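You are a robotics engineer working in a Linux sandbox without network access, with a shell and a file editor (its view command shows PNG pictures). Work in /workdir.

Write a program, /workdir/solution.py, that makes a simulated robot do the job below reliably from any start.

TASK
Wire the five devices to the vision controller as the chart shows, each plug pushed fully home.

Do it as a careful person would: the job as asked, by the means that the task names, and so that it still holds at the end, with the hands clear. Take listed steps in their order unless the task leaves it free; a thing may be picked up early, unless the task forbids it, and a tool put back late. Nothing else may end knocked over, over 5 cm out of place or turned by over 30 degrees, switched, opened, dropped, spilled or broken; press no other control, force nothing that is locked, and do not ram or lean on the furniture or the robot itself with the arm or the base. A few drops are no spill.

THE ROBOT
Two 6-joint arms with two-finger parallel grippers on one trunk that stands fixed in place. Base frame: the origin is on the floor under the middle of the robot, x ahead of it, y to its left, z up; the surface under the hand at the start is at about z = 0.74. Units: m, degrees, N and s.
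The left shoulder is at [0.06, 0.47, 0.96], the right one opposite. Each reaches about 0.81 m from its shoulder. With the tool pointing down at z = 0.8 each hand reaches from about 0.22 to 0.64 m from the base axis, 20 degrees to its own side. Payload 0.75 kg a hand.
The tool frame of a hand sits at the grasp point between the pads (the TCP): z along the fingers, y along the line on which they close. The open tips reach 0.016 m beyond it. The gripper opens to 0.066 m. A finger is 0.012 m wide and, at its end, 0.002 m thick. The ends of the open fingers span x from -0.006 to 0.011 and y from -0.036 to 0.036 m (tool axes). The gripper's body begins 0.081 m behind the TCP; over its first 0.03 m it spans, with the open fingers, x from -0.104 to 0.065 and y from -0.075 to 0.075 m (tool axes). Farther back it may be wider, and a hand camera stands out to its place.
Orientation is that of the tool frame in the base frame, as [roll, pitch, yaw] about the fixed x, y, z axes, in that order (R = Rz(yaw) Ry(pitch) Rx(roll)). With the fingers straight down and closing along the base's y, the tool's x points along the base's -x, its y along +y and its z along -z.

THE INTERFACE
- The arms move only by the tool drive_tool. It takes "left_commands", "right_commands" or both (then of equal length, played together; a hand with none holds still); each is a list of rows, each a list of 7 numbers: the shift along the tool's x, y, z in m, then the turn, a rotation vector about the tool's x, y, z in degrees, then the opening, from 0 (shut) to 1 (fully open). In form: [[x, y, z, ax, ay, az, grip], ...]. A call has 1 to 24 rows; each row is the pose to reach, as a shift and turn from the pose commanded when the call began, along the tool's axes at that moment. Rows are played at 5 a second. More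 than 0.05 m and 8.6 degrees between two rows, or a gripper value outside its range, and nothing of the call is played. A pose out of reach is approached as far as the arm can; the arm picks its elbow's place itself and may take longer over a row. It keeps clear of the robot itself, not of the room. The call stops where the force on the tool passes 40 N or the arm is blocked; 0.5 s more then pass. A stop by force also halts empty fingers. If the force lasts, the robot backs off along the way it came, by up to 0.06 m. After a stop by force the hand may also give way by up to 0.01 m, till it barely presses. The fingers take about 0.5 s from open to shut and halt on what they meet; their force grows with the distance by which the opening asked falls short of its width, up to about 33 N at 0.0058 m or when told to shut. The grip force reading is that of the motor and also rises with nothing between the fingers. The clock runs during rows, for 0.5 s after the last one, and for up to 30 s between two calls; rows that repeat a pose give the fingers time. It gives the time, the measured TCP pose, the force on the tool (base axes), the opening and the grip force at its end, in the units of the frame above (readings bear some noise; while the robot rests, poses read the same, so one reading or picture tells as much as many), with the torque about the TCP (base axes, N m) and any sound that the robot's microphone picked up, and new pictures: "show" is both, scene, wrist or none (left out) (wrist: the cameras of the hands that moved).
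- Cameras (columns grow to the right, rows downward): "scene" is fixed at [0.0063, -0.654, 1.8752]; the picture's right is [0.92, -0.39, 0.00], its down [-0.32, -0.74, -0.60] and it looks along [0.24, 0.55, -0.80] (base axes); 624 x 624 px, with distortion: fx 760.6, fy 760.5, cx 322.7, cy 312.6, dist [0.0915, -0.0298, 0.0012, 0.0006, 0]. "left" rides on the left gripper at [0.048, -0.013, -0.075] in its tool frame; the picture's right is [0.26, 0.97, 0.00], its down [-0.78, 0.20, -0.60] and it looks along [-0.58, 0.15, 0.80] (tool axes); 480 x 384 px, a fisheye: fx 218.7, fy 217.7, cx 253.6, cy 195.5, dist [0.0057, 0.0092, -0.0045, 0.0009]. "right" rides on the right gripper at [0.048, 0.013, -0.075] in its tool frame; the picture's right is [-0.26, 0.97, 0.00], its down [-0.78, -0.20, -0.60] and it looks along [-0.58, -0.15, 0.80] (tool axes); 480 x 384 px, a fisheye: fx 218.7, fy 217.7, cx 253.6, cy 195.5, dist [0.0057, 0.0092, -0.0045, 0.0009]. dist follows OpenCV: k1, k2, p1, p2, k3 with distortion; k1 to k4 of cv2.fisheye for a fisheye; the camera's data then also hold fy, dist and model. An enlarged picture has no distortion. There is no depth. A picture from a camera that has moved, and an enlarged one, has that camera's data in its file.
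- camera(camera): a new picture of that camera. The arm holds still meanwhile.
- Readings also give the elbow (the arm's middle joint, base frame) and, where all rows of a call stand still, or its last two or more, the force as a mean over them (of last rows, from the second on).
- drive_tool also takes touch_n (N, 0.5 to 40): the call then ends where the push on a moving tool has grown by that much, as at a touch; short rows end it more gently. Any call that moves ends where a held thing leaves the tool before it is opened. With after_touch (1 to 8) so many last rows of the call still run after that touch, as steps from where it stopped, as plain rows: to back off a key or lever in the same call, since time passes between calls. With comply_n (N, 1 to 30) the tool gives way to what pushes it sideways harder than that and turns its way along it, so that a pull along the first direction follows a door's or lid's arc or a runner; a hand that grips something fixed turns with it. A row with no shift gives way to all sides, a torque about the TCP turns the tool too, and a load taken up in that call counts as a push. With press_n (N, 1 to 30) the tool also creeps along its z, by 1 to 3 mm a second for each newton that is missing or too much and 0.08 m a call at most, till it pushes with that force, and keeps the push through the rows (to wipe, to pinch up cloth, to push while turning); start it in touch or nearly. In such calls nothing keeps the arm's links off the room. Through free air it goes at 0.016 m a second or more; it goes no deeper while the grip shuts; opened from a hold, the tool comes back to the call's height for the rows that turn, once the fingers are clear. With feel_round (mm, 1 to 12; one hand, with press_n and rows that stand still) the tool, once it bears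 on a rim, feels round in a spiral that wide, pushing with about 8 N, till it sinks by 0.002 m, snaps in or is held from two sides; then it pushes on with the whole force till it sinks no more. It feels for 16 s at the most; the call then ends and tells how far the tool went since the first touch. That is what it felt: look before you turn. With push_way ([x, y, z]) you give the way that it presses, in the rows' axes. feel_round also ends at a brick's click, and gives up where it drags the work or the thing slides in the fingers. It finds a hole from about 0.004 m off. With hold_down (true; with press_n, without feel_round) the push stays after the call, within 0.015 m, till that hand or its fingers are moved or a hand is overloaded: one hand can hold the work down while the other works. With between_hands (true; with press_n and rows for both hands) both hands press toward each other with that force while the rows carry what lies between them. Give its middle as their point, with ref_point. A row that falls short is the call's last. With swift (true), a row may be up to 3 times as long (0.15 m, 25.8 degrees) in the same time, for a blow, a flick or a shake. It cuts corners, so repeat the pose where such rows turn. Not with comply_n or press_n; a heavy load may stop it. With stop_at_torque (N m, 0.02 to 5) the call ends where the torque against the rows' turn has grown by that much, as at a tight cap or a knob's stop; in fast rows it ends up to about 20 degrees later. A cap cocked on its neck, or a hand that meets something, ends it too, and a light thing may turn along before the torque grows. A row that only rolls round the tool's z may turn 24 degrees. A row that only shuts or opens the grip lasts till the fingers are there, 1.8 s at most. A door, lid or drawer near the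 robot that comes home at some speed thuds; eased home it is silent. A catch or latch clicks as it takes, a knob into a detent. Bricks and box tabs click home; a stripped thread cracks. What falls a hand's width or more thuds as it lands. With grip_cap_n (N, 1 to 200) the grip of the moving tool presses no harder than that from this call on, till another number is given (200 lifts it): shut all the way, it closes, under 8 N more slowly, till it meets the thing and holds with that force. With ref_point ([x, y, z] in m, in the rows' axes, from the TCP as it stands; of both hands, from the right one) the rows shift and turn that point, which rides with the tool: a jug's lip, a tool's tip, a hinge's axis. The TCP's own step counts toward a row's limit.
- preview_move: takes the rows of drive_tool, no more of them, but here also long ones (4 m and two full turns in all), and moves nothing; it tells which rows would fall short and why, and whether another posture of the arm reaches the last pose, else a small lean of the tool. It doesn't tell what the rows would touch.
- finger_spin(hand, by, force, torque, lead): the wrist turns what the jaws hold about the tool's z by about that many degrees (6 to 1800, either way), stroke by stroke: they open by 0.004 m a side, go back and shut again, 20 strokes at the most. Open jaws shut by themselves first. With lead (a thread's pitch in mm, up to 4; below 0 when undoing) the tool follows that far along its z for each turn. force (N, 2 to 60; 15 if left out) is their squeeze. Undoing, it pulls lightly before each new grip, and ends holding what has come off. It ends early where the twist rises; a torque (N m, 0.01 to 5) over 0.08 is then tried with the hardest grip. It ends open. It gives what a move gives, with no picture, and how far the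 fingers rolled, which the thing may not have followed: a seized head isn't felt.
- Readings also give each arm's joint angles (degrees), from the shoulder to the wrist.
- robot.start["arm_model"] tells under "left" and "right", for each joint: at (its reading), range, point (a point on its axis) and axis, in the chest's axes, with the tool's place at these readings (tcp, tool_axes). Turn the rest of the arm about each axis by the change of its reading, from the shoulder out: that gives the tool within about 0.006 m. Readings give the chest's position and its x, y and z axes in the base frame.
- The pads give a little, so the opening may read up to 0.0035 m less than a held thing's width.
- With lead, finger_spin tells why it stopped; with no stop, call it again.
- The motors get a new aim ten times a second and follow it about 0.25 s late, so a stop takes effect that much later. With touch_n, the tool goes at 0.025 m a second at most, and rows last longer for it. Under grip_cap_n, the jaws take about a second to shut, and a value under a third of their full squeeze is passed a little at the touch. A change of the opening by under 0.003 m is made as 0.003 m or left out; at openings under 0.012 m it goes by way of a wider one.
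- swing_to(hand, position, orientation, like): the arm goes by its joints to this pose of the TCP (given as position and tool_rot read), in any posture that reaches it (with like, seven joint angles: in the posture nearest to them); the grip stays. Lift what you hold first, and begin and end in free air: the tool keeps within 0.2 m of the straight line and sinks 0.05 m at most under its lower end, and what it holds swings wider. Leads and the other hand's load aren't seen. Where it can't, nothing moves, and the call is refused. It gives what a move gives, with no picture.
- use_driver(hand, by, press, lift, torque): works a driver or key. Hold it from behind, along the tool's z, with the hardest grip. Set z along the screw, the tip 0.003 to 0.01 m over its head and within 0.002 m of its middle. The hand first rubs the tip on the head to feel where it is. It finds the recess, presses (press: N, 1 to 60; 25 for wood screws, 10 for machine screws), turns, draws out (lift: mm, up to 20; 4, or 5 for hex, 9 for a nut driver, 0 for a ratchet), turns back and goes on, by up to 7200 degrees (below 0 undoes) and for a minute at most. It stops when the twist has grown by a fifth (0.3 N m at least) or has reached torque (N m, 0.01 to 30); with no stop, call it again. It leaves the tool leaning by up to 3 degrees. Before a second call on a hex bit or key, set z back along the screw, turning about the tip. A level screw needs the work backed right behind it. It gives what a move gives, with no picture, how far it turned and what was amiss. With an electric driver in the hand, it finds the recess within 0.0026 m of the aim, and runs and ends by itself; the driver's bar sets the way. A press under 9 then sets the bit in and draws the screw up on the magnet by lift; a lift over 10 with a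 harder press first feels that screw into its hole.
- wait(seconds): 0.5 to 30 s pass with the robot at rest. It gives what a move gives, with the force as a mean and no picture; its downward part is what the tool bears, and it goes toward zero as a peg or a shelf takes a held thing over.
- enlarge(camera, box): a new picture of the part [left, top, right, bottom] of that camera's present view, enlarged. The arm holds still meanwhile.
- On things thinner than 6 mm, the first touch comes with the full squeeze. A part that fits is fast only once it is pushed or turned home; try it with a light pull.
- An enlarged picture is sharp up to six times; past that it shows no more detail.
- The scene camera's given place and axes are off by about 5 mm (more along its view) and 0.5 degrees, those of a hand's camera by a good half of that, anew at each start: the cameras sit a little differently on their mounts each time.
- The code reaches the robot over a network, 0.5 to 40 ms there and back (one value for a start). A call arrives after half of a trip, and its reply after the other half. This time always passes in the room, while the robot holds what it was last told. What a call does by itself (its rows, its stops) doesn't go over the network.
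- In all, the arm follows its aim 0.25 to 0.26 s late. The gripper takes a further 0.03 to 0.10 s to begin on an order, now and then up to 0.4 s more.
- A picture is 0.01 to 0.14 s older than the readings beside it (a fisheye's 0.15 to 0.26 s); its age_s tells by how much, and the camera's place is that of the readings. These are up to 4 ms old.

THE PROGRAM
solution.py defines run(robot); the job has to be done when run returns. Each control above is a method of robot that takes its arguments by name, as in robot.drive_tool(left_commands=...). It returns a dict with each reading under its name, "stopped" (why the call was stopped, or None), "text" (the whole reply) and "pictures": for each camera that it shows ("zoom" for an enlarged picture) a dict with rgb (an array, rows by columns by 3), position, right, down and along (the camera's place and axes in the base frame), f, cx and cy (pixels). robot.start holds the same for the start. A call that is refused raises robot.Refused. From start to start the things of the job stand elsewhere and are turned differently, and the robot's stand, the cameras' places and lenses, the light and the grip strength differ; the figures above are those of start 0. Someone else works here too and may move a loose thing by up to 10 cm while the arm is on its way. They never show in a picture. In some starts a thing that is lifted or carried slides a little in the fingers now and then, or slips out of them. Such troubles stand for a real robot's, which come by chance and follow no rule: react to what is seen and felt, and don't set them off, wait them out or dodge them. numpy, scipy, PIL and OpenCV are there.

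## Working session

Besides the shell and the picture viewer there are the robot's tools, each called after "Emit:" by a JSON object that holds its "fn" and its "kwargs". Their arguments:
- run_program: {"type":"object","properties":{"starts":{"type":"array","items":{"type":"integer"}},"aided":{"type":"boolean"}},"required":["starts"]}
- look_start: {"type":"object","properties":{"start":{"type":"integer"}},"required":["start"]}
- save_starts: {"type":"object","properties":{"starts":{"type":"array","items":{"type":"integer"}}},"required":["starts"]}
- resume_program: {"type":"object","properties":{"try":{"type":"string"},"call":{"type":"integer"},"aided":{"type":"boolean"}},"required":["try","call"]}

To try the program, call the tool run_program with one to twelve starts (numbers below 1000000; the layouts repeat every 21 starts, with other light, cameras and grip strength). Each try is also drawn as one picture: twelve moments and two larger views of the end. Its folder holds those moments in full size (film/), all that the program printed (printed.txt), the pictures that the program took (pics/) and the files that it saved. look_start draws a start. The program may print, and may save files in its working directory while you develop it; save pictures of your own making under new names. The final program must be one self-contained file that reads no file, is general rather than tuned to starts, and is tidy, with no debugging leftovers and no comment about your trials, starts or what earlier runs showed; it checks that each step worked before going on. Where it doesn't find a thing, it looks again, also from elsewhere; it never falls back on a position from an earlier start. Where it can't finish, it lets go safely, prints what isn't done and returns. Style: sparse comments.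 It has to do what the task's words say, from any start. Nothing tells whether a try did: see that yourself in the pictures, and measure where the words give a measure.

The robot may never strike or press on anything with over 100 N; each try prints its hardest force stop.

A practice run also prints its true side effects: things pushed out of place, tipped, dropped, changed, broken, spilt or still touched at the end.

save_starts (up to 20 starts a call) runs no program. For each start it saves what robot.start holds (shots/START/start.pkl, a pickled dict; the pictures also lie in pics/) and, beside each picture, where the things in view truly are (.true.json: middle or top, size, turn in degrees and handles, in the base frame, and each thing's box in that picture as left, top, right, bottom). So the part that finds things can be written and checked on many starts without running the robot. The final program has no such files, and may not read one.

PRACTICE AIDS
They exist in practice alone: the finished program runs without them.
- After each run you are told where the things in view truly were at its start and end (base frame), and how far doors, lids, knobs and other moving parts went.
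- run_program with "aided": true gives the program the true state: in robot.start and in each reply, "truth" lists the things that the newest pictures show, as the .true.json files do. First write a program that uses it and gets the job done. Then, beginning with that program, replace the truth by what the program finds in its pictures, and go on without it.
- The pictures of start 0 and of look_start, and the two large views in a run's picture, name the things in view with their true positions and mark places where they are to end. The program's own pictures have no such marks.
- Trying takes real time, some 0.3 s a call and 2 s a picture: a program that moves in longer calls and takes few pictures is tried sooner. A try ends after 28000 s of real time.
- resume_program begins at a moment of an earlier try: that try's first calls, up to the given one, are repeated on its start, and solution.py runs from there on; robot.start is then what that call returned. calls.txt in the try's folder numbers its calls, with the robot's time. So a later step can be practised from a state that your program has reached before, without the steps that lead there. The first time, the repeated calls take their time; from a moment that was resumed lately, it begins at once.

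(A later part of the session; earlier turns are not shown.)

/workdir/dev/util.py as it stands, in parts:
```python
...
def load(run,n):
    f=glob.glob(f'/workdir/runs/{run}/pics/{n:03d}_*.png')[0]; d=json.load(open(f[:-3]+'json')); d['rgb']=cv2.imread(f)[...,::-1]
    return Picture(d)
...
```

Emit:
{"fn": "run_program", "kwargs": {"starts": [200,201,202,203,204,205,206,207,208,209,210,211]}}

```text
start 200: the program ran to its end; ended at 793 s after 538 calls; force stops 1, the hardest at 40 N; side effects: none; picture: runs/032_start200/film.png
truly, at the start (base frame, m): green lead middle [0.263, -0.258, 0.743]; green plug middle [0.188, -0.088, 0.747], turned 17.0 degrees; green plug middle [0.232, -0.086, 0.747], turned 17.0 degrees; red lead middle [0.483, -0.301, 0.743]; red plug middle [0.451, -0.143, 0.746], turned 23.0 degrees; red plug middle [0.494, -0.137, 0.746], turned 23.0 degrees; yellow lead middle [0.338, 0.177, 0.743]; yellow plug middle [0.353, 0.017, 0.746], turned -166.0 degrees; yellow plug middle [0.393, 0.034, 0.746], turned -168.0 degrees; white lead middle [0.342, 0.236, 0.746]; white plug middle [0.404, 0.113, 0.747], turned -144.0 degrees; white plug middle [0.435, 0.145, 0.746], turned -145.0 degrees; blue lead middle [0.268, 0.169, 0.744]; blue plug middle [0.237, 0.007, 0.746], turned 176.0 degrees; blue plug middle [0.281, 0.022, 0.746], turned 178.0 degrees
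truly, at the end (base frame, m): green lead middle [0.344, 0.216, 0.758]; green plug middle [0.503, 0.375, 0.782], turned -90.0 degrees; green plug middle [0.503, 0.066, 0.782], turned -90.0 degrees; red lead middle [0.462, 0.2, 0.782]; red plug middle [0.5, 0.281, 0.782], turned -93.0 degrees; red plug middle [0.5, 0.023, 0.783], turned 92.0 degrees; yellow lead middle [0.358, 0.09, 0.756]; yellow plug middle [0.503, -0.022, 0.782], turned -90.0 degrees; yellow plug middle [0.503, 0.188, 0.782], turned -90.0 degrees; white lead middle [0.374, -0.12, 0.76]; white plug middle [0.501, -0.195, 0.782], turned -92.0 degrees; white plug middle [0.501, -0.067, 0.782], turned -88.0 degrees; blue lead middle [0.477, -0.194, 0.791]; blue plug middle [0.501, -0.33, 0.783], turned -90.0 degrees; blue plug middle [0.501, -0.111, 0.782], turned -89.0 degrees
All ten plugs are home.

start 201: the program ran to its end; ended at 944 s after 643 calls; force stops 0; side effects: none; picture: runs/032_start201/film.png
truly, at the start (base frame, m): green lead middle [0.239, -0.254, 0.743]; green plug middle [0.267, -0.07, 0.747], turned -15.0 degrees; green plug middle [0.305, -0.093, 0.747], turned -15.0 degrees; red lead middle [0.377, -0.355, 0.743]; red plug middle [0.408, -0.186, 0.746], turned -17.0 degrees; red plug middle [0.445, -0.209, 0.746], turned -17.0 degrees; yellow lead middle [0.273, 0.134, 0.743]; yellow plug middle [0.328, -0.019, 0.746], turned -153.0 degrees; yellow plug middle [0.36, 0.011, 0.746], turned -153.0 degrees; white lead middle [0.415, 0.11, 0.743]; white plug middle [0.437, -0.027, 0.746], turned -163.0 degrees; white plug middle [0.474, -0.003, 0.746], turned -163.0 degrees; blue lead middle [0.284, 0.292, 0.743]; blue plug middle [0.322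, 0.135, 0.746], turned -159.0 degrees; blue plug middle [0.357, 0.161, 0.746], turned -159.0 degrees
truly, at the end (base frame, m): green lead middle [0.343, 0.215, 0.757]; green plug middle [0.503, 0.375, 0.783], turned -90.0 degrees; green plug middle [0.503, 0.066, 0.782], turned -90.0 degrees; red lead middle [0.392, 0.073, 0.762]; red plug middle [0.5, 0.279, 0.782], turned -87.0 degrees; red plug middle [0.501, 0.021, 0.782], turned -88.0 degrees; yellow lead middle [0.358, 0.089, 0.758]; yellow plug middle [0.503, -0.022, 0.782], turned -90.0 degrees; yellow plug middle [0.503, 0.188, 0.782], turned -90.0 degrees; white lead middle [0.395, -0.077, 0.764]; white plug middle [0.501, -0.195, 0.782], turned -91.0 degrees; white plug middle [0.501, -0.066, 0.782], turned -91.0 degrees; blue lead middle [0.399, -0.234, 0.768]; blue plug middle [0.501, -0.33, 0.782], turned -92.0 degrees; blue plug middle [0.501, -0.111, 0.782], turned 92.0 degrees
All ten plugs are home.

start 202: the program ran to its end; ended at 693 s after 500 calls; force stops 0; side effects: none; picture: runs/032_start202/film.png
truly, at the start (base frame, m): green lead middle [0.271, -0.323, 0.743]; green plug middle [0.22, -0.144, 0.747], turned 9.0 degrees; green plug middle [0.264, -0.149, 0.747], turned 9.0 degrees; red lead middle [0.427, -0.309, 0.743]; red plug middle [0.396, -0.146, 0.746], turned 16.0 degrees; red plug middle [0.44, -0.146, 0.746], turned 16.0 degrees; yellow lead middle [0.227, 0.311, 0.743]; yellow plug middle [0.233, 0.148, 0.746], turned -171.0 degrees; yellow plug middle [0.273, 0.167, 0.746], turned -170.0 degrees; white lead middle [0.439, 0.121, 0.743]; white plug middle [0.408, -0.015, 0.746], turned 175.0 degrees; white plug middle [0.451,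 -0.006, 0.746], turned 175.0 degrees; blue lead middle [0.323, 0.319, 0.743]; blue plug middle [0.32, 0.157, 0.746], turned -174.0 degrees; blue plug middle [0.36, 0.174, 0.746], turned -174.0 degrees
truly, at the end (base frame, m): green lead middle [0.343, 0.215, 0.757]; green plug middle [0.503, 0.375, 0.782], turned -90.0 degrees; green plug middle [0.503, 0.066, 0.782], turned -90.0 degrees; red lead middle [0.37, 0.097, 0.757]; red plug middle [0.501, 0.279, 0.782], turned -88.0 degrees; red plug middle [0.5, 0.021, 0.782], turned -87.0 degrees; yellow lead middle [0.357, 0.088, 0.759]; yellow plug middle [0.503, -0.022, 0.782], turned -90.0 degrees; yellow plug middle [0.503, 0.188, 0.782], turned -90.0 degrees; white lead middle [0.38, -0.099, 0.76]; white plug middle [0.501, -0.194, 0.782], turned -93.0 degrees; white plug middle [0.501, -0.066, 0.782], turned -90.0 degrees; blue lead middle [0.356, -0.217, 0.759]; blue plug middle [0.501, -0.33, 0.782], turned -91.0 degrees; blue plug middle [0.501, -0.111, 0.782], turned -87.0 degrees
All ten plugs are home.

start 203: the program ran to its end; ended at 1085 s after 758 calls; force stops 0; side effects: none; picture: runs/032_start203/film.png
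truly, at the start (base frame, m): green lead middle [0.382, -0.218, 0.743]; green plug middle [0.25, -0.087, 0.747], turned 39.0 degrees; green plug middle [0.29, -0.07, 0.747], turned 39.0 degrees; red lead middle [0.423, -0.124, 0.744]; red plug middle [0.434, 0.046, 0.746], turned -11.0 degrees; red plug middle [0.473, 0.03, 0.746], turned -9.0 degrees; yellow lead middle [0.288, 0.307, 0.743]; yellow plug middle [0.231, 0.155, 0.746], turned 167.0 degrees; yellow plug middle [0.275, 0.157, 0.746], turned 167.0 degrees; white lead middle [0.462, 0.299, 0.743]; white plug middle [0.444, 0.161, 0.746], turned -179.0 degrees; white plug middle [0.486, 0.174, 0.746], turned -179.0 degrees; blue lead middle [0.439, 0.191, 0.747]; blue plug middle [0.345, 0.063, 0.746], turned 148.0 degrees; blue plug middle [0.387, 0.051, 0.746], turned 148.0 degrees
truly, at the end (base frame, m): green lead middle [0.343, 0.221, 0.757]; green plug middle [0.503, 0.375, 0.782], turned -90.0 degrees; green plug middle [0.503, 0.066, 0.782], turned -89.0 degrees; red lead middle [0.398, 0.125, 0.759]; red plug middle [0.501, 0.28, 0.782], turned -88.0 degrees; red plug middle [0.5, 0.023, 0.783], turned -94.0 degrees; yellow lead middle [0.357, 0.088, 0.757]; yellow plug middle [0.503, -0.022, 0.782], turned -91.0 degrees; yellow plug middle [0.502, 0.188, 0.782], turned -90.0 degrees; white lead middle [0.388, -0.09, 0.763]; white plug middle [0.501, -0.195, 0.782], turned -92.0 degrees; white plug middle [0.501, -0.066, 0.782], turned -89.0 degrees; blue lead middle [0.449, -0.154, 0.775]; blue plug middle [0.501, -0.111, 0.782], turned -88.0 degrees; blue plug middle [0.501, -0.33, 0.782], turned -92.0 degrees
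All ten plugs are home.

start 204: the program ran to its end; ended at 821 s after 543 calls; force stops 1, the hardest at 40 N; side effects: none; picture: runs/032_start204/film.png
truly, at the start (base frame, m): green lead middle [0.254, -0.208, 0.743]; green plug middle [0.263, -0.022, 0.747], turned -8.0 degrees; green plug middle [0.302, -0.041, 0.747], turned -12.0 degrees; red lead middle [0.324, -0.213, 0.744]; red plug middle [0.407, -0.063, 0.746], turned -35.0 degrees; red plug middle [0.434, -0.097, 0.746], turned -36.0 degrees; yellow lead middle [0.319, 0.189, 0.746]; yellow plug middle [0.339, 0.031, 0.746], turned -174.0 degrees; yellow plug middle [0.379, 0.05, 0.746], turned -173.0 degrees; white lead middle [0.399, 0.205, 0.745]; white plug middle [0.427, 0.07, 0.746], turned -160.0 degrees; white plug middle [0.464, 0.093, 0.746], turned -161.0 degrees; blue lead middle [0.369, 0.259, 0.743]; blue plug middle [0.292, 0.115, 0.746], turned 160.0 degrees; blue plug middle [0.334, 0.115, 0.746], turned 163.0 degrees
truly, at the end (base frame, m): green lead middle [0.343, 0.264, 0.757]; green plug middle [0.503, 0.425, 0.782], turned -90.0 degrees; green plug middle [0.503, 0.116, 0.782], turned -90.0 degrees; red lead middle [0.378, 0.146, 0.758]; red plug middle [0.5, 0.329, 0.782], turned -88.0 degrees; red plug middle [0.5, 0.072, 0.781], turned -89.0 degrees; yellow lead middle [0.361, 0.123, 0.758]; yellow plug middle [0.503, 0.028, 0.782], turned -91.0 degrees; yellow plug middle [0.503, 0.238, 0.782], turned -90.0 degrees; white lead middle [0.428, -0.022, 0.77]; white plug middle [0.501, -0.145, 0.782], turned -91.0 degrees; white plug middle [0.501, -0.016, 0.782], turned -89.0 degrees; blue lead middle [0.399, -0.095, 0.763]; blue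 plug middle [0.501, -0.28, 0.782], turned -92.0 degrees; blue plug middle [0.501, -0.06, 0.782], turned -92.0 degrees
All ten plugs are home.

start 205: the program ran to its end; ended at 2896 s after 1900 calls; force stops 0; side effects: none; picture: runs/032_start205/film.png
truly, at the start (base frame, m): green lead middle [0.345, -0.22, 0.743]; green plug middle [0.364, -0.073, 0.747], turned 36.0 degrees; green plug middle [0.406, -0.058, 0.747], turned 36.0 degrees; red lead middle [0.379, -0.243, 0.751]; red plug middle [0.39, -0.219, 0.747], turned 29.0 degrees; red plug middle [0.433, -0.209, 0.746], turned 29.0 degrees; yellow lead middle [0.268, 0.206, 0.745]; yellow plug middle [0.205, 0.068, 0.746], turned 171.0 degrees; yellow plug middle [0.249, 0.046, 0.747], turned 170.0 degrees; white lead middle [0.486, 0.172, 0.743]; white plug middle [0.445, 0.046, 0.746], turned 157.0 degrees; white plug middle [0.488, 0.04, 0.746], turned 157.0 degrees; blue lead middle [0.288, 0.174, 0.744]; blue plug middle [0.288, 0.014, 0.746], turned -176.0 degrees; blue plug middle [0.329, 0.027, 0.746], turned -172.0 degrees
truly, at the end (base frame, m): green lead middle [0.436, 0.146, 0.771]; green plug middle [0.503, 0.067, 0.782], turned -91.0 degrees; green plug middle [0.503, 0.374, 0.782], turned -86.0 degrees; red lead middle [0.446, 0.108, 0.764]; red plug middle [0.501, 0.022, 0.782], turned -91.0 degrees; red plug middle [0.501, 0.28, 0.782], turned 92.0 degrees; yellow lead middle [0.439, 0.068, 0.768]; yellow plug middle [0.503, -0.022, 0.782], turned -90.0 degrees; yellow plug middle [0.503, 0.188, 0.782], turned -92.0 degrees; white lead middle [0.437, -0.127, 0.776]; white plug middle [0.501, -0.195, 0.783], turned 90.0 degrees; white plug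 middle [0.501, -0.067, 0.782], turned 92.0 degrees; blue lead middle [0.443, -0.129, 0.766]; blue plug middle [0.501, -0.329, 0.782], turned -93.0 degrees; blue plug middle [0.501, -0.11, 0.782], turned -90.0 degrees
All ten plugs are home.

start 206: the program ran to its end; ended at 3091 s after 2225 calls; force stops 6, the hardest at 40 N; side effects: none; picture: runs/032_start206/film.png
truly, at the start (base frame, m): green lead middle [0.349, -0.229, 0.743]; green plug middle [0.232, -0.084, 0.747], turned 33.0 degrees; green plug middle [0.274, -0.072, 0.747], turned 33.0 degrees; red lead middle [0.472, -0.291, 0.744]; red plug middle [0.434, -0.132, 0.746], turned 20.0 degrees; red plug middle [0.478, -0.129, 0.746], turned 20.0 degrees; yellow lead middle [0.32, 0.139, 0.747]; yellow plug middle [0.222, 0.006, 0.746], turned 154.0 degrees; yellow plug middle [0.268, 0.002, 0.748], turned 150.0 degrees; white lead middle [0.35, 0.153, 0.746]; white plug middle [0.354, 0.013, 0.746], turned -172.0 degrees; white plug middle [0.391, 0.033, 0.746], turned -170.0 degrees; blue lead middle [0.359, 0.225, 0.745]; blue plug middle [0.278, 0.086, 0.747], turned 162.0 degrees; blue plug middle [0.323, 0.078, 0.746], turned 159.0 degrees
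truly, at the end (base frame, m): green lead middle [0.345, 0.209, 0.767]; green plug middle [0.503, 0.375, 0.782], turned -89.0 degrees; green plug middle [0.503, 0.066, 0.782], turned -91.0 degrees; red lead middle [0.456, 0.084, 0.754]; red plug middle [0.5, 0.022, 0.781], turned -92.0 degrees; red plug middle [0.501, 0.28, 0.782], turned -89.0 degrees; yellow lead middle [0.452, -0.022, 0.773]; yellow plug middle [0.502, 0.187, 0.782], turned 94.0 degrees; yellow plug middle [0.503, -0.022, 0.782], turned -88.0 degrees; white lead middle [0.443, -0.167, 0.768]; white plug middle [0.501, -0.194, 0.782], turned -91.0 degrees; white plug middle [0.466, -0.147, 0.755], turned -63.0 degrees; blue lead middle [0.449, -0.199, 0.776]; blue plug middle [0.501, -0.11, 0.782], turned 91.0 degrees; blue plug middle [0.501, -0.329, 0.782], turned 86.0 degrees
Not done: white lead to the controller's READER socket

start 207: the program ran to its end; ended at 786 s after 551 calls; force stops 0; side effects: none; picture: runs/032_start207/film.png
truly, at the start (base frame, m): green lead middle [0.281, -0.26, 0.744]; green plug middle [0.201, -0.094, 0.747], turned 14.0 degrees; green plug middle [0.244, -0.089, 0.747], turned 15.0 degrees; red lead middle [0.347, -0.271, 0.743]; red plug middle [0.349, -0.099, 0.746], turned -8.0 degrees; red plug middle [0.39, -0.116, 0.746], turned -8.0 degrees; yellow lead middle [0.258, 0.172, 0.743]; yellow plug middle [0.189, 0.025, 0.746], turned 162.0 degrees; yellow plug middle [0.232, 0.024, 0.746], turned 162.0 degrees; white lead middle [0.375, 0.181, 0.745]; white plug middle [0.38, 0.041, 0.746], turned -173.0 degrees; white plug middle [0.417, 0.062, 0.746], turned -170.0 degrees; blue lead middle [0.344, 0.201, 0.743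]; blue plug middle [0.28, 0.042, 0.746], turned 163.0 degrees; blue plug middle [0.317, 0.065, 0.746], turned 160.0 degrees
truly, at the end (base frame, m): green lead middle [0.343, 0.215, 0.757]; green plug middle [0.503, 0.375, 0.782], turned -90.0 degrees; green plug middle [0.503, 0.066, 0.782], turned -90.0 degrees; red lead middle [0.399, 0.073, 0.758]; red plug middle [0.501, 0.279, 0.782], turned -88.0 degrees; red plug middle [0.5, 0.021, 0.782], turned -87.0 degrees; yellow lead middle [0.358, 0.088, 0.758]; yellow plug middle [0.503, -0.022, 0.782], turned -90.0 degrees; yellow plug middle [0.503, 0.188, 0.782], turned -90.0 degrees; white lead middle [0.375, -0.12, 0.758]; white plug middle [0.501, -0.196, 0.782], turned -88.0 degrees; white plug middle [0.501, -0.066, 0.782], turned -91.0 degrees; blue lead middle [0.416, -0.159, 0.765]; blue plug middle [0.501, -0.111, 0.782], turned -89.0 degrees; blue plug middle [0.5, -0.329, 0.782], turned -94.0 degrees
All ten plugs are home.

start 208: the program ran to its end; ended at 828 s after 595 calls; force stops 0; side effects: none; picture: runs/032_start208/film.png
truly, at the start (base frame, m): green lead middle [0.315, -0.333, 0.743]; green plug middle [0.23, -0.167, 0.747], turned 21.0 degrees; green plug middle [0.274, -0.164, 0.747], turned 21.0 degrees; red lead middle [0.438, -0.339, 0.743]; red plug middle [0.406, -0.171, 0.746], turned 4.0 degrees; red plug middle [0.449, -0.18, 0.746], turned 4.0 degrees; yellow lead middle [0.366, 0.364, 0.743]; yellow plug middle [0.319, 0.209, 0.746], turned 171.0 degrees; yellow plug middle [0.363, 0.214, 0.746], turned 171.0 degrees; white lead middle [0.451, 0.335, 0.743]; white plug middle [0.459, 0.196, 0.746], turned -168.0 degrees; white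 plug middle [0.498, 0.216, 0.746], turned -168.0 degrees; blue lead middle [0.383, 0.092, 0.743]; blue plug middle [0.269, -0.017, 0.746], turned 142.0 degrees; blue plug middle [0.309, -0.034, 0.746], turned 142.0 degrees
truly, at the end (base frame, m): green lead middle [0.345, 0.223, 0.757]; green plug middle [0.502, 0.375, 0.782], turned -90.0 degrees; green plug middle [0.503, 0.066, 0.782], turned -91.0 degrees; red lead middle [0.376, 0.089, 0.757]; red plug middle [0.5, 0.279, 0.782], turned -87.0 degrees; red plug middle [0.5, 0.021, 0.782], turned -87.0 degrees; yellow lead middle [0.357, 0.088, 0.759]; yellow plug middle [0.503, -0.022, 0.782], turned -91.0 degrees; yellow plug middle [0.502, 0.188, 0.782], turned -90.0 degrees; white lead middle [0.378, -0.105, 0.76]; white plug middle [0.501, -0.195, 0.782], turned -90.0 degrees; white plug middle [0.501, -0.066, 0.782], turned -91.0 degrees; blue lead middle [0.469, -0.207, 0.768]; blue plug middle [0.501, -0.33, 0.783], turned -90.0 degrees; blue plug middle [0.501, -0.111, 0.782], turned 91.0 degrees
All ten plugs are home.

start 209: the program ran to its end; ended at 973 s after 676 calls; force stops 0; side effects: none; picture: runs/032_start209/film.png
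truly, at the start (base frame, m): green lead middle [0.326, -0.185, 0.743]; green plug middle [0.231, -0.025, 0.747], turned 24.0 degrees; green plug middle [0.274, -0.019, 0.747], turned 24.0 degrees; red lead middle [0.444, -0.233, 0.743]; red plug middle [0.354, -0.094, 0.746], turned 35.0 degrees; red plug middle [0.395, -0.079, 0.746], turned 35.0 degrees; yellow lead middle [0.256, 0.206, 0.744]; yellow plug middle [0.204, 0.052, 0.746], turned 167.0 degrees; yellow plug middle [0.247, 0.055, 0.746], turned 169.0 degrees; white lead middle [0.475, 0.262, 0.743]; white plug middle [0.428, 0.132, 0.746], turned 166.0 degrees; white plug middle [0.471, 0.134, 0.746], turned 166.0 degrees; blue lead middle [0.338, 0.145, 0.744]; blue plug middle [0.377, -0.011, 0.746], turned -161.0 degrees; blue plug middle [0.413, 0.013, 0.746], turned -160.0 degrees
truly, at the end (base frame, m): green lead middle [0.37, 0.222, 0.757]; green plug middle [0.503, 0.066, 0.782], turned -89.0 degrees; green plug middle [0.503, 0.375, 0.782], turned -90.0 degrees; red lead middle [0.462, 0.142, 0.762]; red plug middle [0.5, 0.28, 0.782], turned -91.0 degrees; red plug middle [0.5, 0.023, 0.781], turned -92.0 degrees; yellow lead middle [0.445, 0.036, 0.775]; yellow plug middle [0.503, -0.022, 0.782], turned -91.0 degrees; yellow plug middle [0.503, 0.188, 0.782], turned -89.0 degrees; white lead middle [0.373, -0.121, 0.762]; white plug middle [0.501, -0.195, 0.781], turned -91.0 degrees; white plug middle [0.5, -0.067, 0.783], turned -89.0 degrees; blue lead middle [0.378, -0.175, 0.764]; blue plug middle [0.501, -0.33, 0.782], turned -90.0 degrees; blue plug middle [0.501, -0.11, 0.782], turned -91.0 degrees
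All ten plugs are home.

start 210: the program ran to its end; ended at 704 s after 491 calls; force stops 0; side effects: none; picture: runs/032_start210/film.png
truly, at the start (base frame, m): green lead middle [0.24, -0.104, 0.743]; green plug middle [0.185, 0.074, 0.747], turned 11.0 degrees; green plug middle [0.229, 0.07, 0.747], turned 11.0 degrees; red lead middle [0.327, -0.289, 0.743]; red plug middle [0.373, -0.124, 0.746], turned -23.0 degrees; red plug middle [0.407, -0.151, 0.746], turned -23.0 degrees; yellow lead middle [0.264, 0.194, 0.743]; yellow plug middle [0.291, 0.037, 0.746], turned -170.0 degrees; yellow plug middle [0.33, 0.057, 0.746], turned -170.0 degrees; white lead middle [0.38, 0.204, 0.743]; white plug middle [0.381, 0.065, 0.746], turned -143.0 degrees; white plug middle [0.407, 0.1, 0.746], turned -143.0 degrees; blue lead middle [0.353, 0.351, 0.743]; blue plug middle [0.305, 0.197, 0.746], turned 170.0 degrees; blue plug middle [0.348, 0.201, 0.746], turned 170.0 degrees
truly, at the end (base frame, m): green lead middle [0.446, 0.309, 0.773]; green plug middle [0.503, 0.425, 0.783], turned 91.0 degrees; green plug middle [0.503, 0.116, 0.782], turned -90.0 degrees; red lead middle [0.351, 0.204, 0.756]; red plug middle [0.501, 0.33, 0.782], turned -90.0 degrees; red plug middle [0.5, 0.072, 0.782], turned -91.0 degrees; yellow lead middle [0.358, 0.131, 0.758]; yellow plug middle [0.503, 0.028, 0.782], turned -91.0 degrees; yellow plug middle [0.503, 0.238, 0.782], turned -90.0 degrees; white lead middle [0.386, -0.039, 0.761]; white plug middle [0.501, -0.145, 0.782], turned -91.0 degrees; white plug middle [0.501, -0.016, 0.782], turned -89.0 degrees; blue lead middle [0.356, -0.171, 0.759]; blue plug middle [0.501, -0.28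, 0.782], turned -91.0 degrees; blue plug middle [0.501, -0.061, 0.782], turned -88.0 degrees
All ten plugs are home.

start 211: the program ran to its end; ended at 710 s after 500 calls; force stops 0; side effects: none; picture: runs/032_start211/film.png
truly, at the start (base frame, m): green lead middle [0.245, -0.289, 0.743]; green plug middle [0.208, -0.106, 0.747], turned 5.0 degrees; green plug middle [0.251, -0.114, 0.747], turned 5.0 degrees; red lead middle [0.32, -0.175, 0.743]; red plug middle [0.323, -0.003, 0.746], turned -8.0 degrees; red plug middle [0.363, -0.021, 0.746], turned -8.0 degrees; yellow lead middle [0.268, 0.203, 0.743]; yellow plug middle [0.205, 0.059, 0.746], turned 153.0 degrees; yellow plug middle [0.247, 0.051, 0.746], turned 153.0 degrees; white lead middle [0.489, 0.21, 0.743]; white plug middle [0.458, 0.08, 0.746], turned 164.0 degrees; white plug middle [0.501, 0.08, 0.746], turned 164.0 degrees; blue lead middle [0.342, 0.291, 0.743]; blue plug middle [0.291, 0.137, 0.746], turned 169.0 degrees; blue plug middle [0.334, 0.141, 0.746], turned 169.0 degrees
truly, at the end (base frame, m): green lead middle [0.401, 0.134, 0.769]; green plug middle [0.503, 0.375, 0.782], turned -89.0 degrees; green plug middle [0.503, 0.066, 0.782], turned -90.0 degrees; red lead middle [0.351, 0.15, 0.755]; red plug middle [0.501, 0.28, 0.782], turned -89.0 degrees; red plug middle [0.5, 0.022, 0.782], turned -92.0 degrees; yellow lead middle [0.358, 0.079, 0.756]; yellow plug middle [0.503, -0.022, 0.782], turned -91.0 degrees; yellow plug middle [0.503, 0.188, 0.782], turned -90.0 degrees; white lead middle [0.374, -0.136, 0.759]; white plug middle [0.501, -0.195, 0.782], turned -91.0 degrees; white plug middle [0.501, -0.066, 0.782], turned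 -90.0 degrees; blue lead middle [0.381, -0.161, 0.764]; blue plug middle [0.501, -0.33, 0.782], turned -91.0 degrees; blue plug middle [0.501, -0.11, 0.782], turned -92.0 degrees
All ten plugs are home.
```

View /workdir/runs/032_start206/film.png

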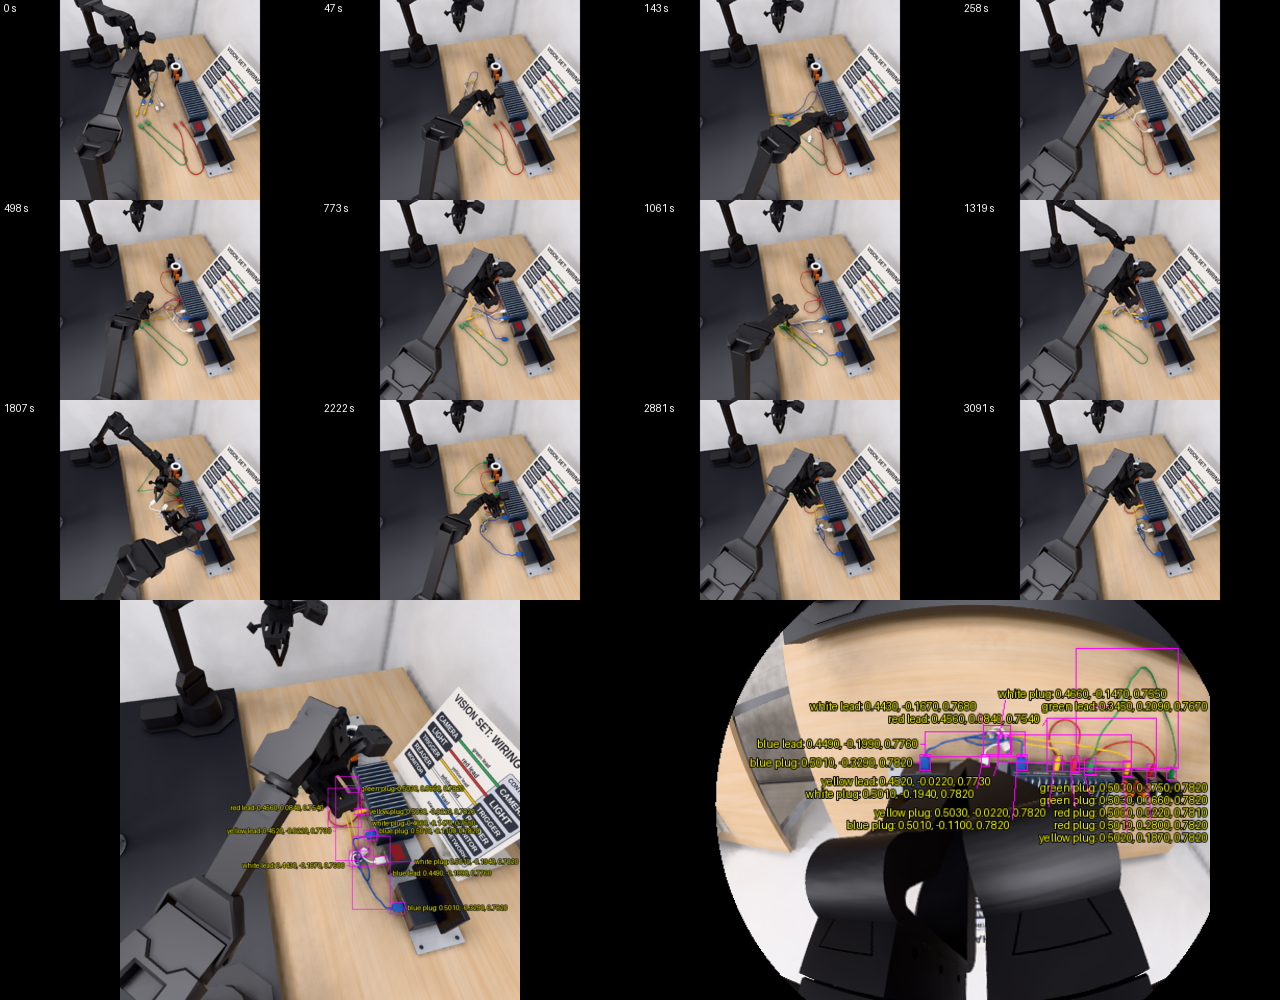

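View /workdir/runs/032_start205/film.png

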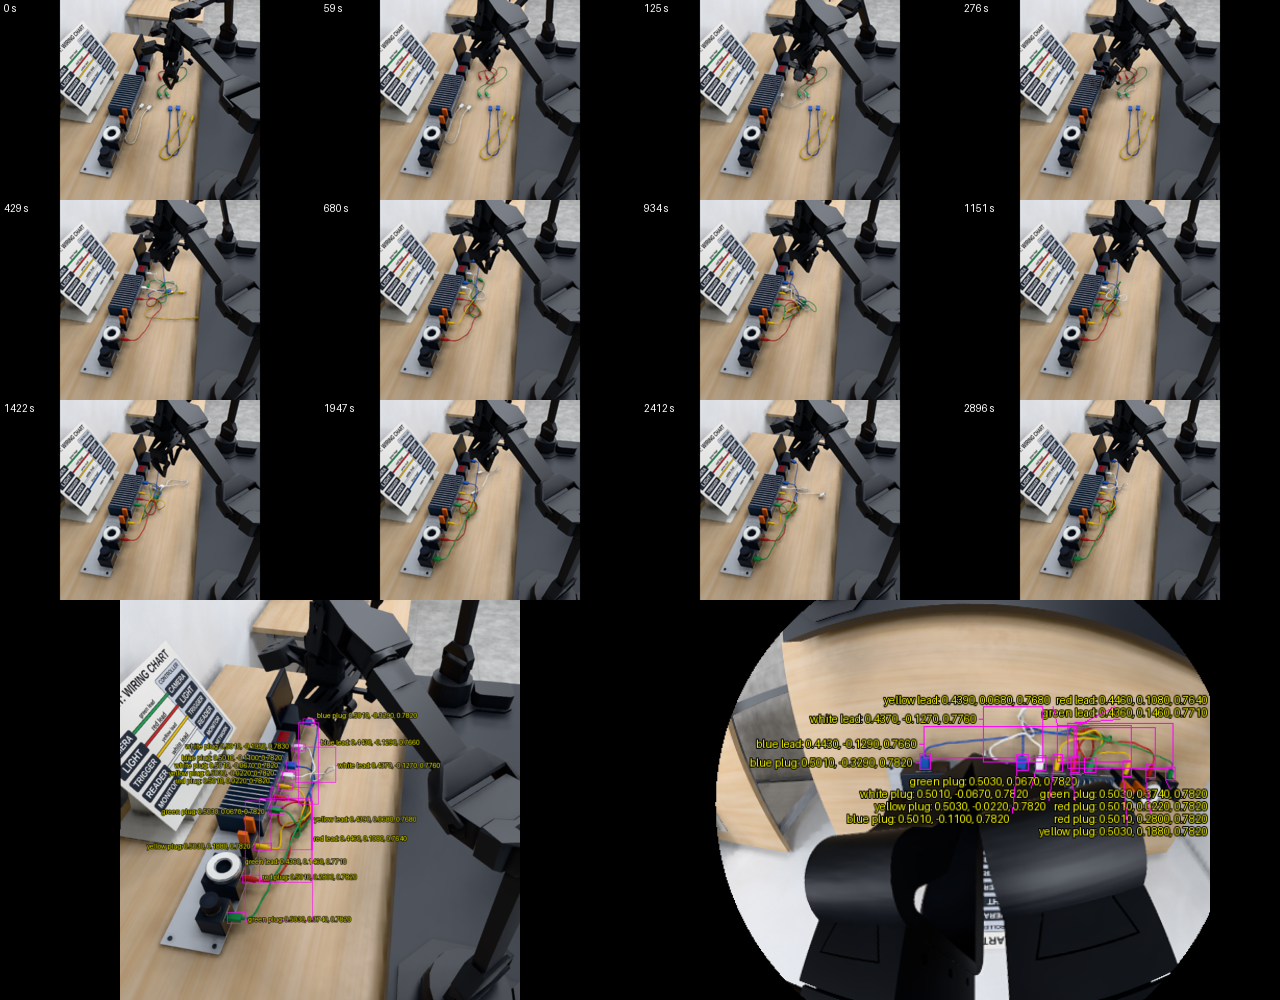

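```bash
cd /workdir; cmp solution.py dev/final_032.py && echo same; ls runs/032_start206 runs/032_start206/film; head -5 runs/032_start206/calls.txt | cut -c1-250; for d in runs/032_start*; do echo $d $(grep -c thud $d/calls.txt) $(grep -c pop $d/calls.txt) $(grep -c "left the tool" $d/calls.txt) $(grep -c snap $d/calls.txt) "$(cat $d/printed.txt | head -3)"; done
```

```text
same
runs/032_start206:
calls.txt
film
film.png
pics
printed.txt
solution.py

runs/032_start206/film:
00_0s.png
01_47s.png
02_143s.png
03_258s.png
04_498s.png
05_773s.png
06_1061s.png
07_1319s.png
08_1807s.png
09_2222s.png
10_2881s.png
11_3091s.png
1 0.8 s drive_tool
2 1.6 s swing_to
3 3.7 s drive_tool
4 3.7 s enlarge
5 4.6 s drive_tool
runs/032_start200 0 0 0 0 All ten plugs are home.
runs/032_start201 0 0 0 0 All ten plugs are home.
runs/032_start202 0 0 0 0 All ten plugs are home.
runs/032_start203 0 0 0 0 All ten plugs are home.
runs/032_start204 0 0 0 0 All ten plugs are home.
runs/032_start205 0 0 0 0 All ten plugs are home.
runs/032_start206 0 0 0 0 Not done: white lead to the controller's READER socket
runs/032_start207 0 0 0 0 All ten plugs are home.
runs/032_start208 0 0 0 0 All ten plugs are home.
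runs/032_start209 0 0 0 0 All ten plugs are home.
runs/032_start210 0 0 0 0 All ten plugs are home.
runs/032_start211 0 0 0 0 All ten plugs are home.
```

```bash
cd /workdir; python3 - <<'E'
import glob,cv2,json,os,numpy as np
F=sorted(glob.glob('runs/032_start206/pics/*.png'),key=lambda f:int(os.path.basename(f).split('_')[0]))
sel=[]
for f in F[::-1]:
    j=json.load(open(f[:-4]+'.json')); n=int(os.path.basename(f).split('_')[0])
    p=j['position']
    if n>1900 and -0.25<p[1]<-0.08 and p[2]<0.95 and (not sel or sel[-1][0]-n>25): sel.append((n,f))
sel=sel[:8]; print([n for n,_ in sel])
ims=[cv2.resize(cv2.imread(f),(420,420))[::-1,::-1].copy() for _,f in sel]
while len(ims)%4: ims.append(0*ims[0])
cv2.imwrite('view/a.png',np.vstack([np.hstack(ims[i:i+4]) for i in range(0,len(ims),4)]))
E
cut -d' ' -f4- runs/032_start206/calls.txt | sort | uniq -c | sort -rn | head
```

```text
[2281, 2246, 2220, 2174, 2148, 2109, 2071, 2005]
   1425 drive_tool
    632 enlarge
    168 swing_to
```

View /workdir/view/a.png

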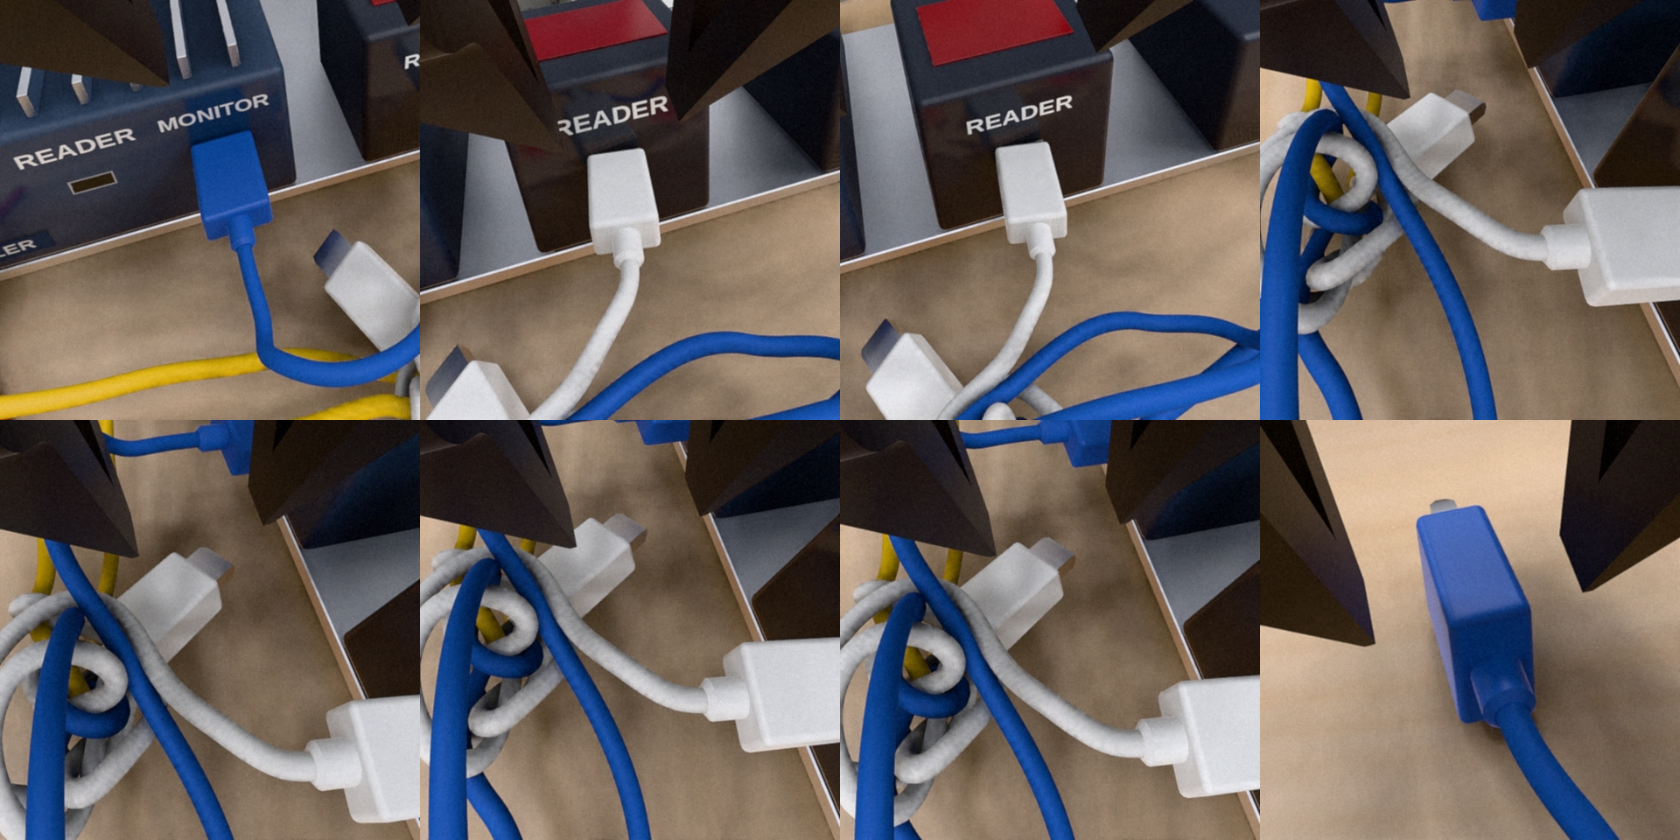

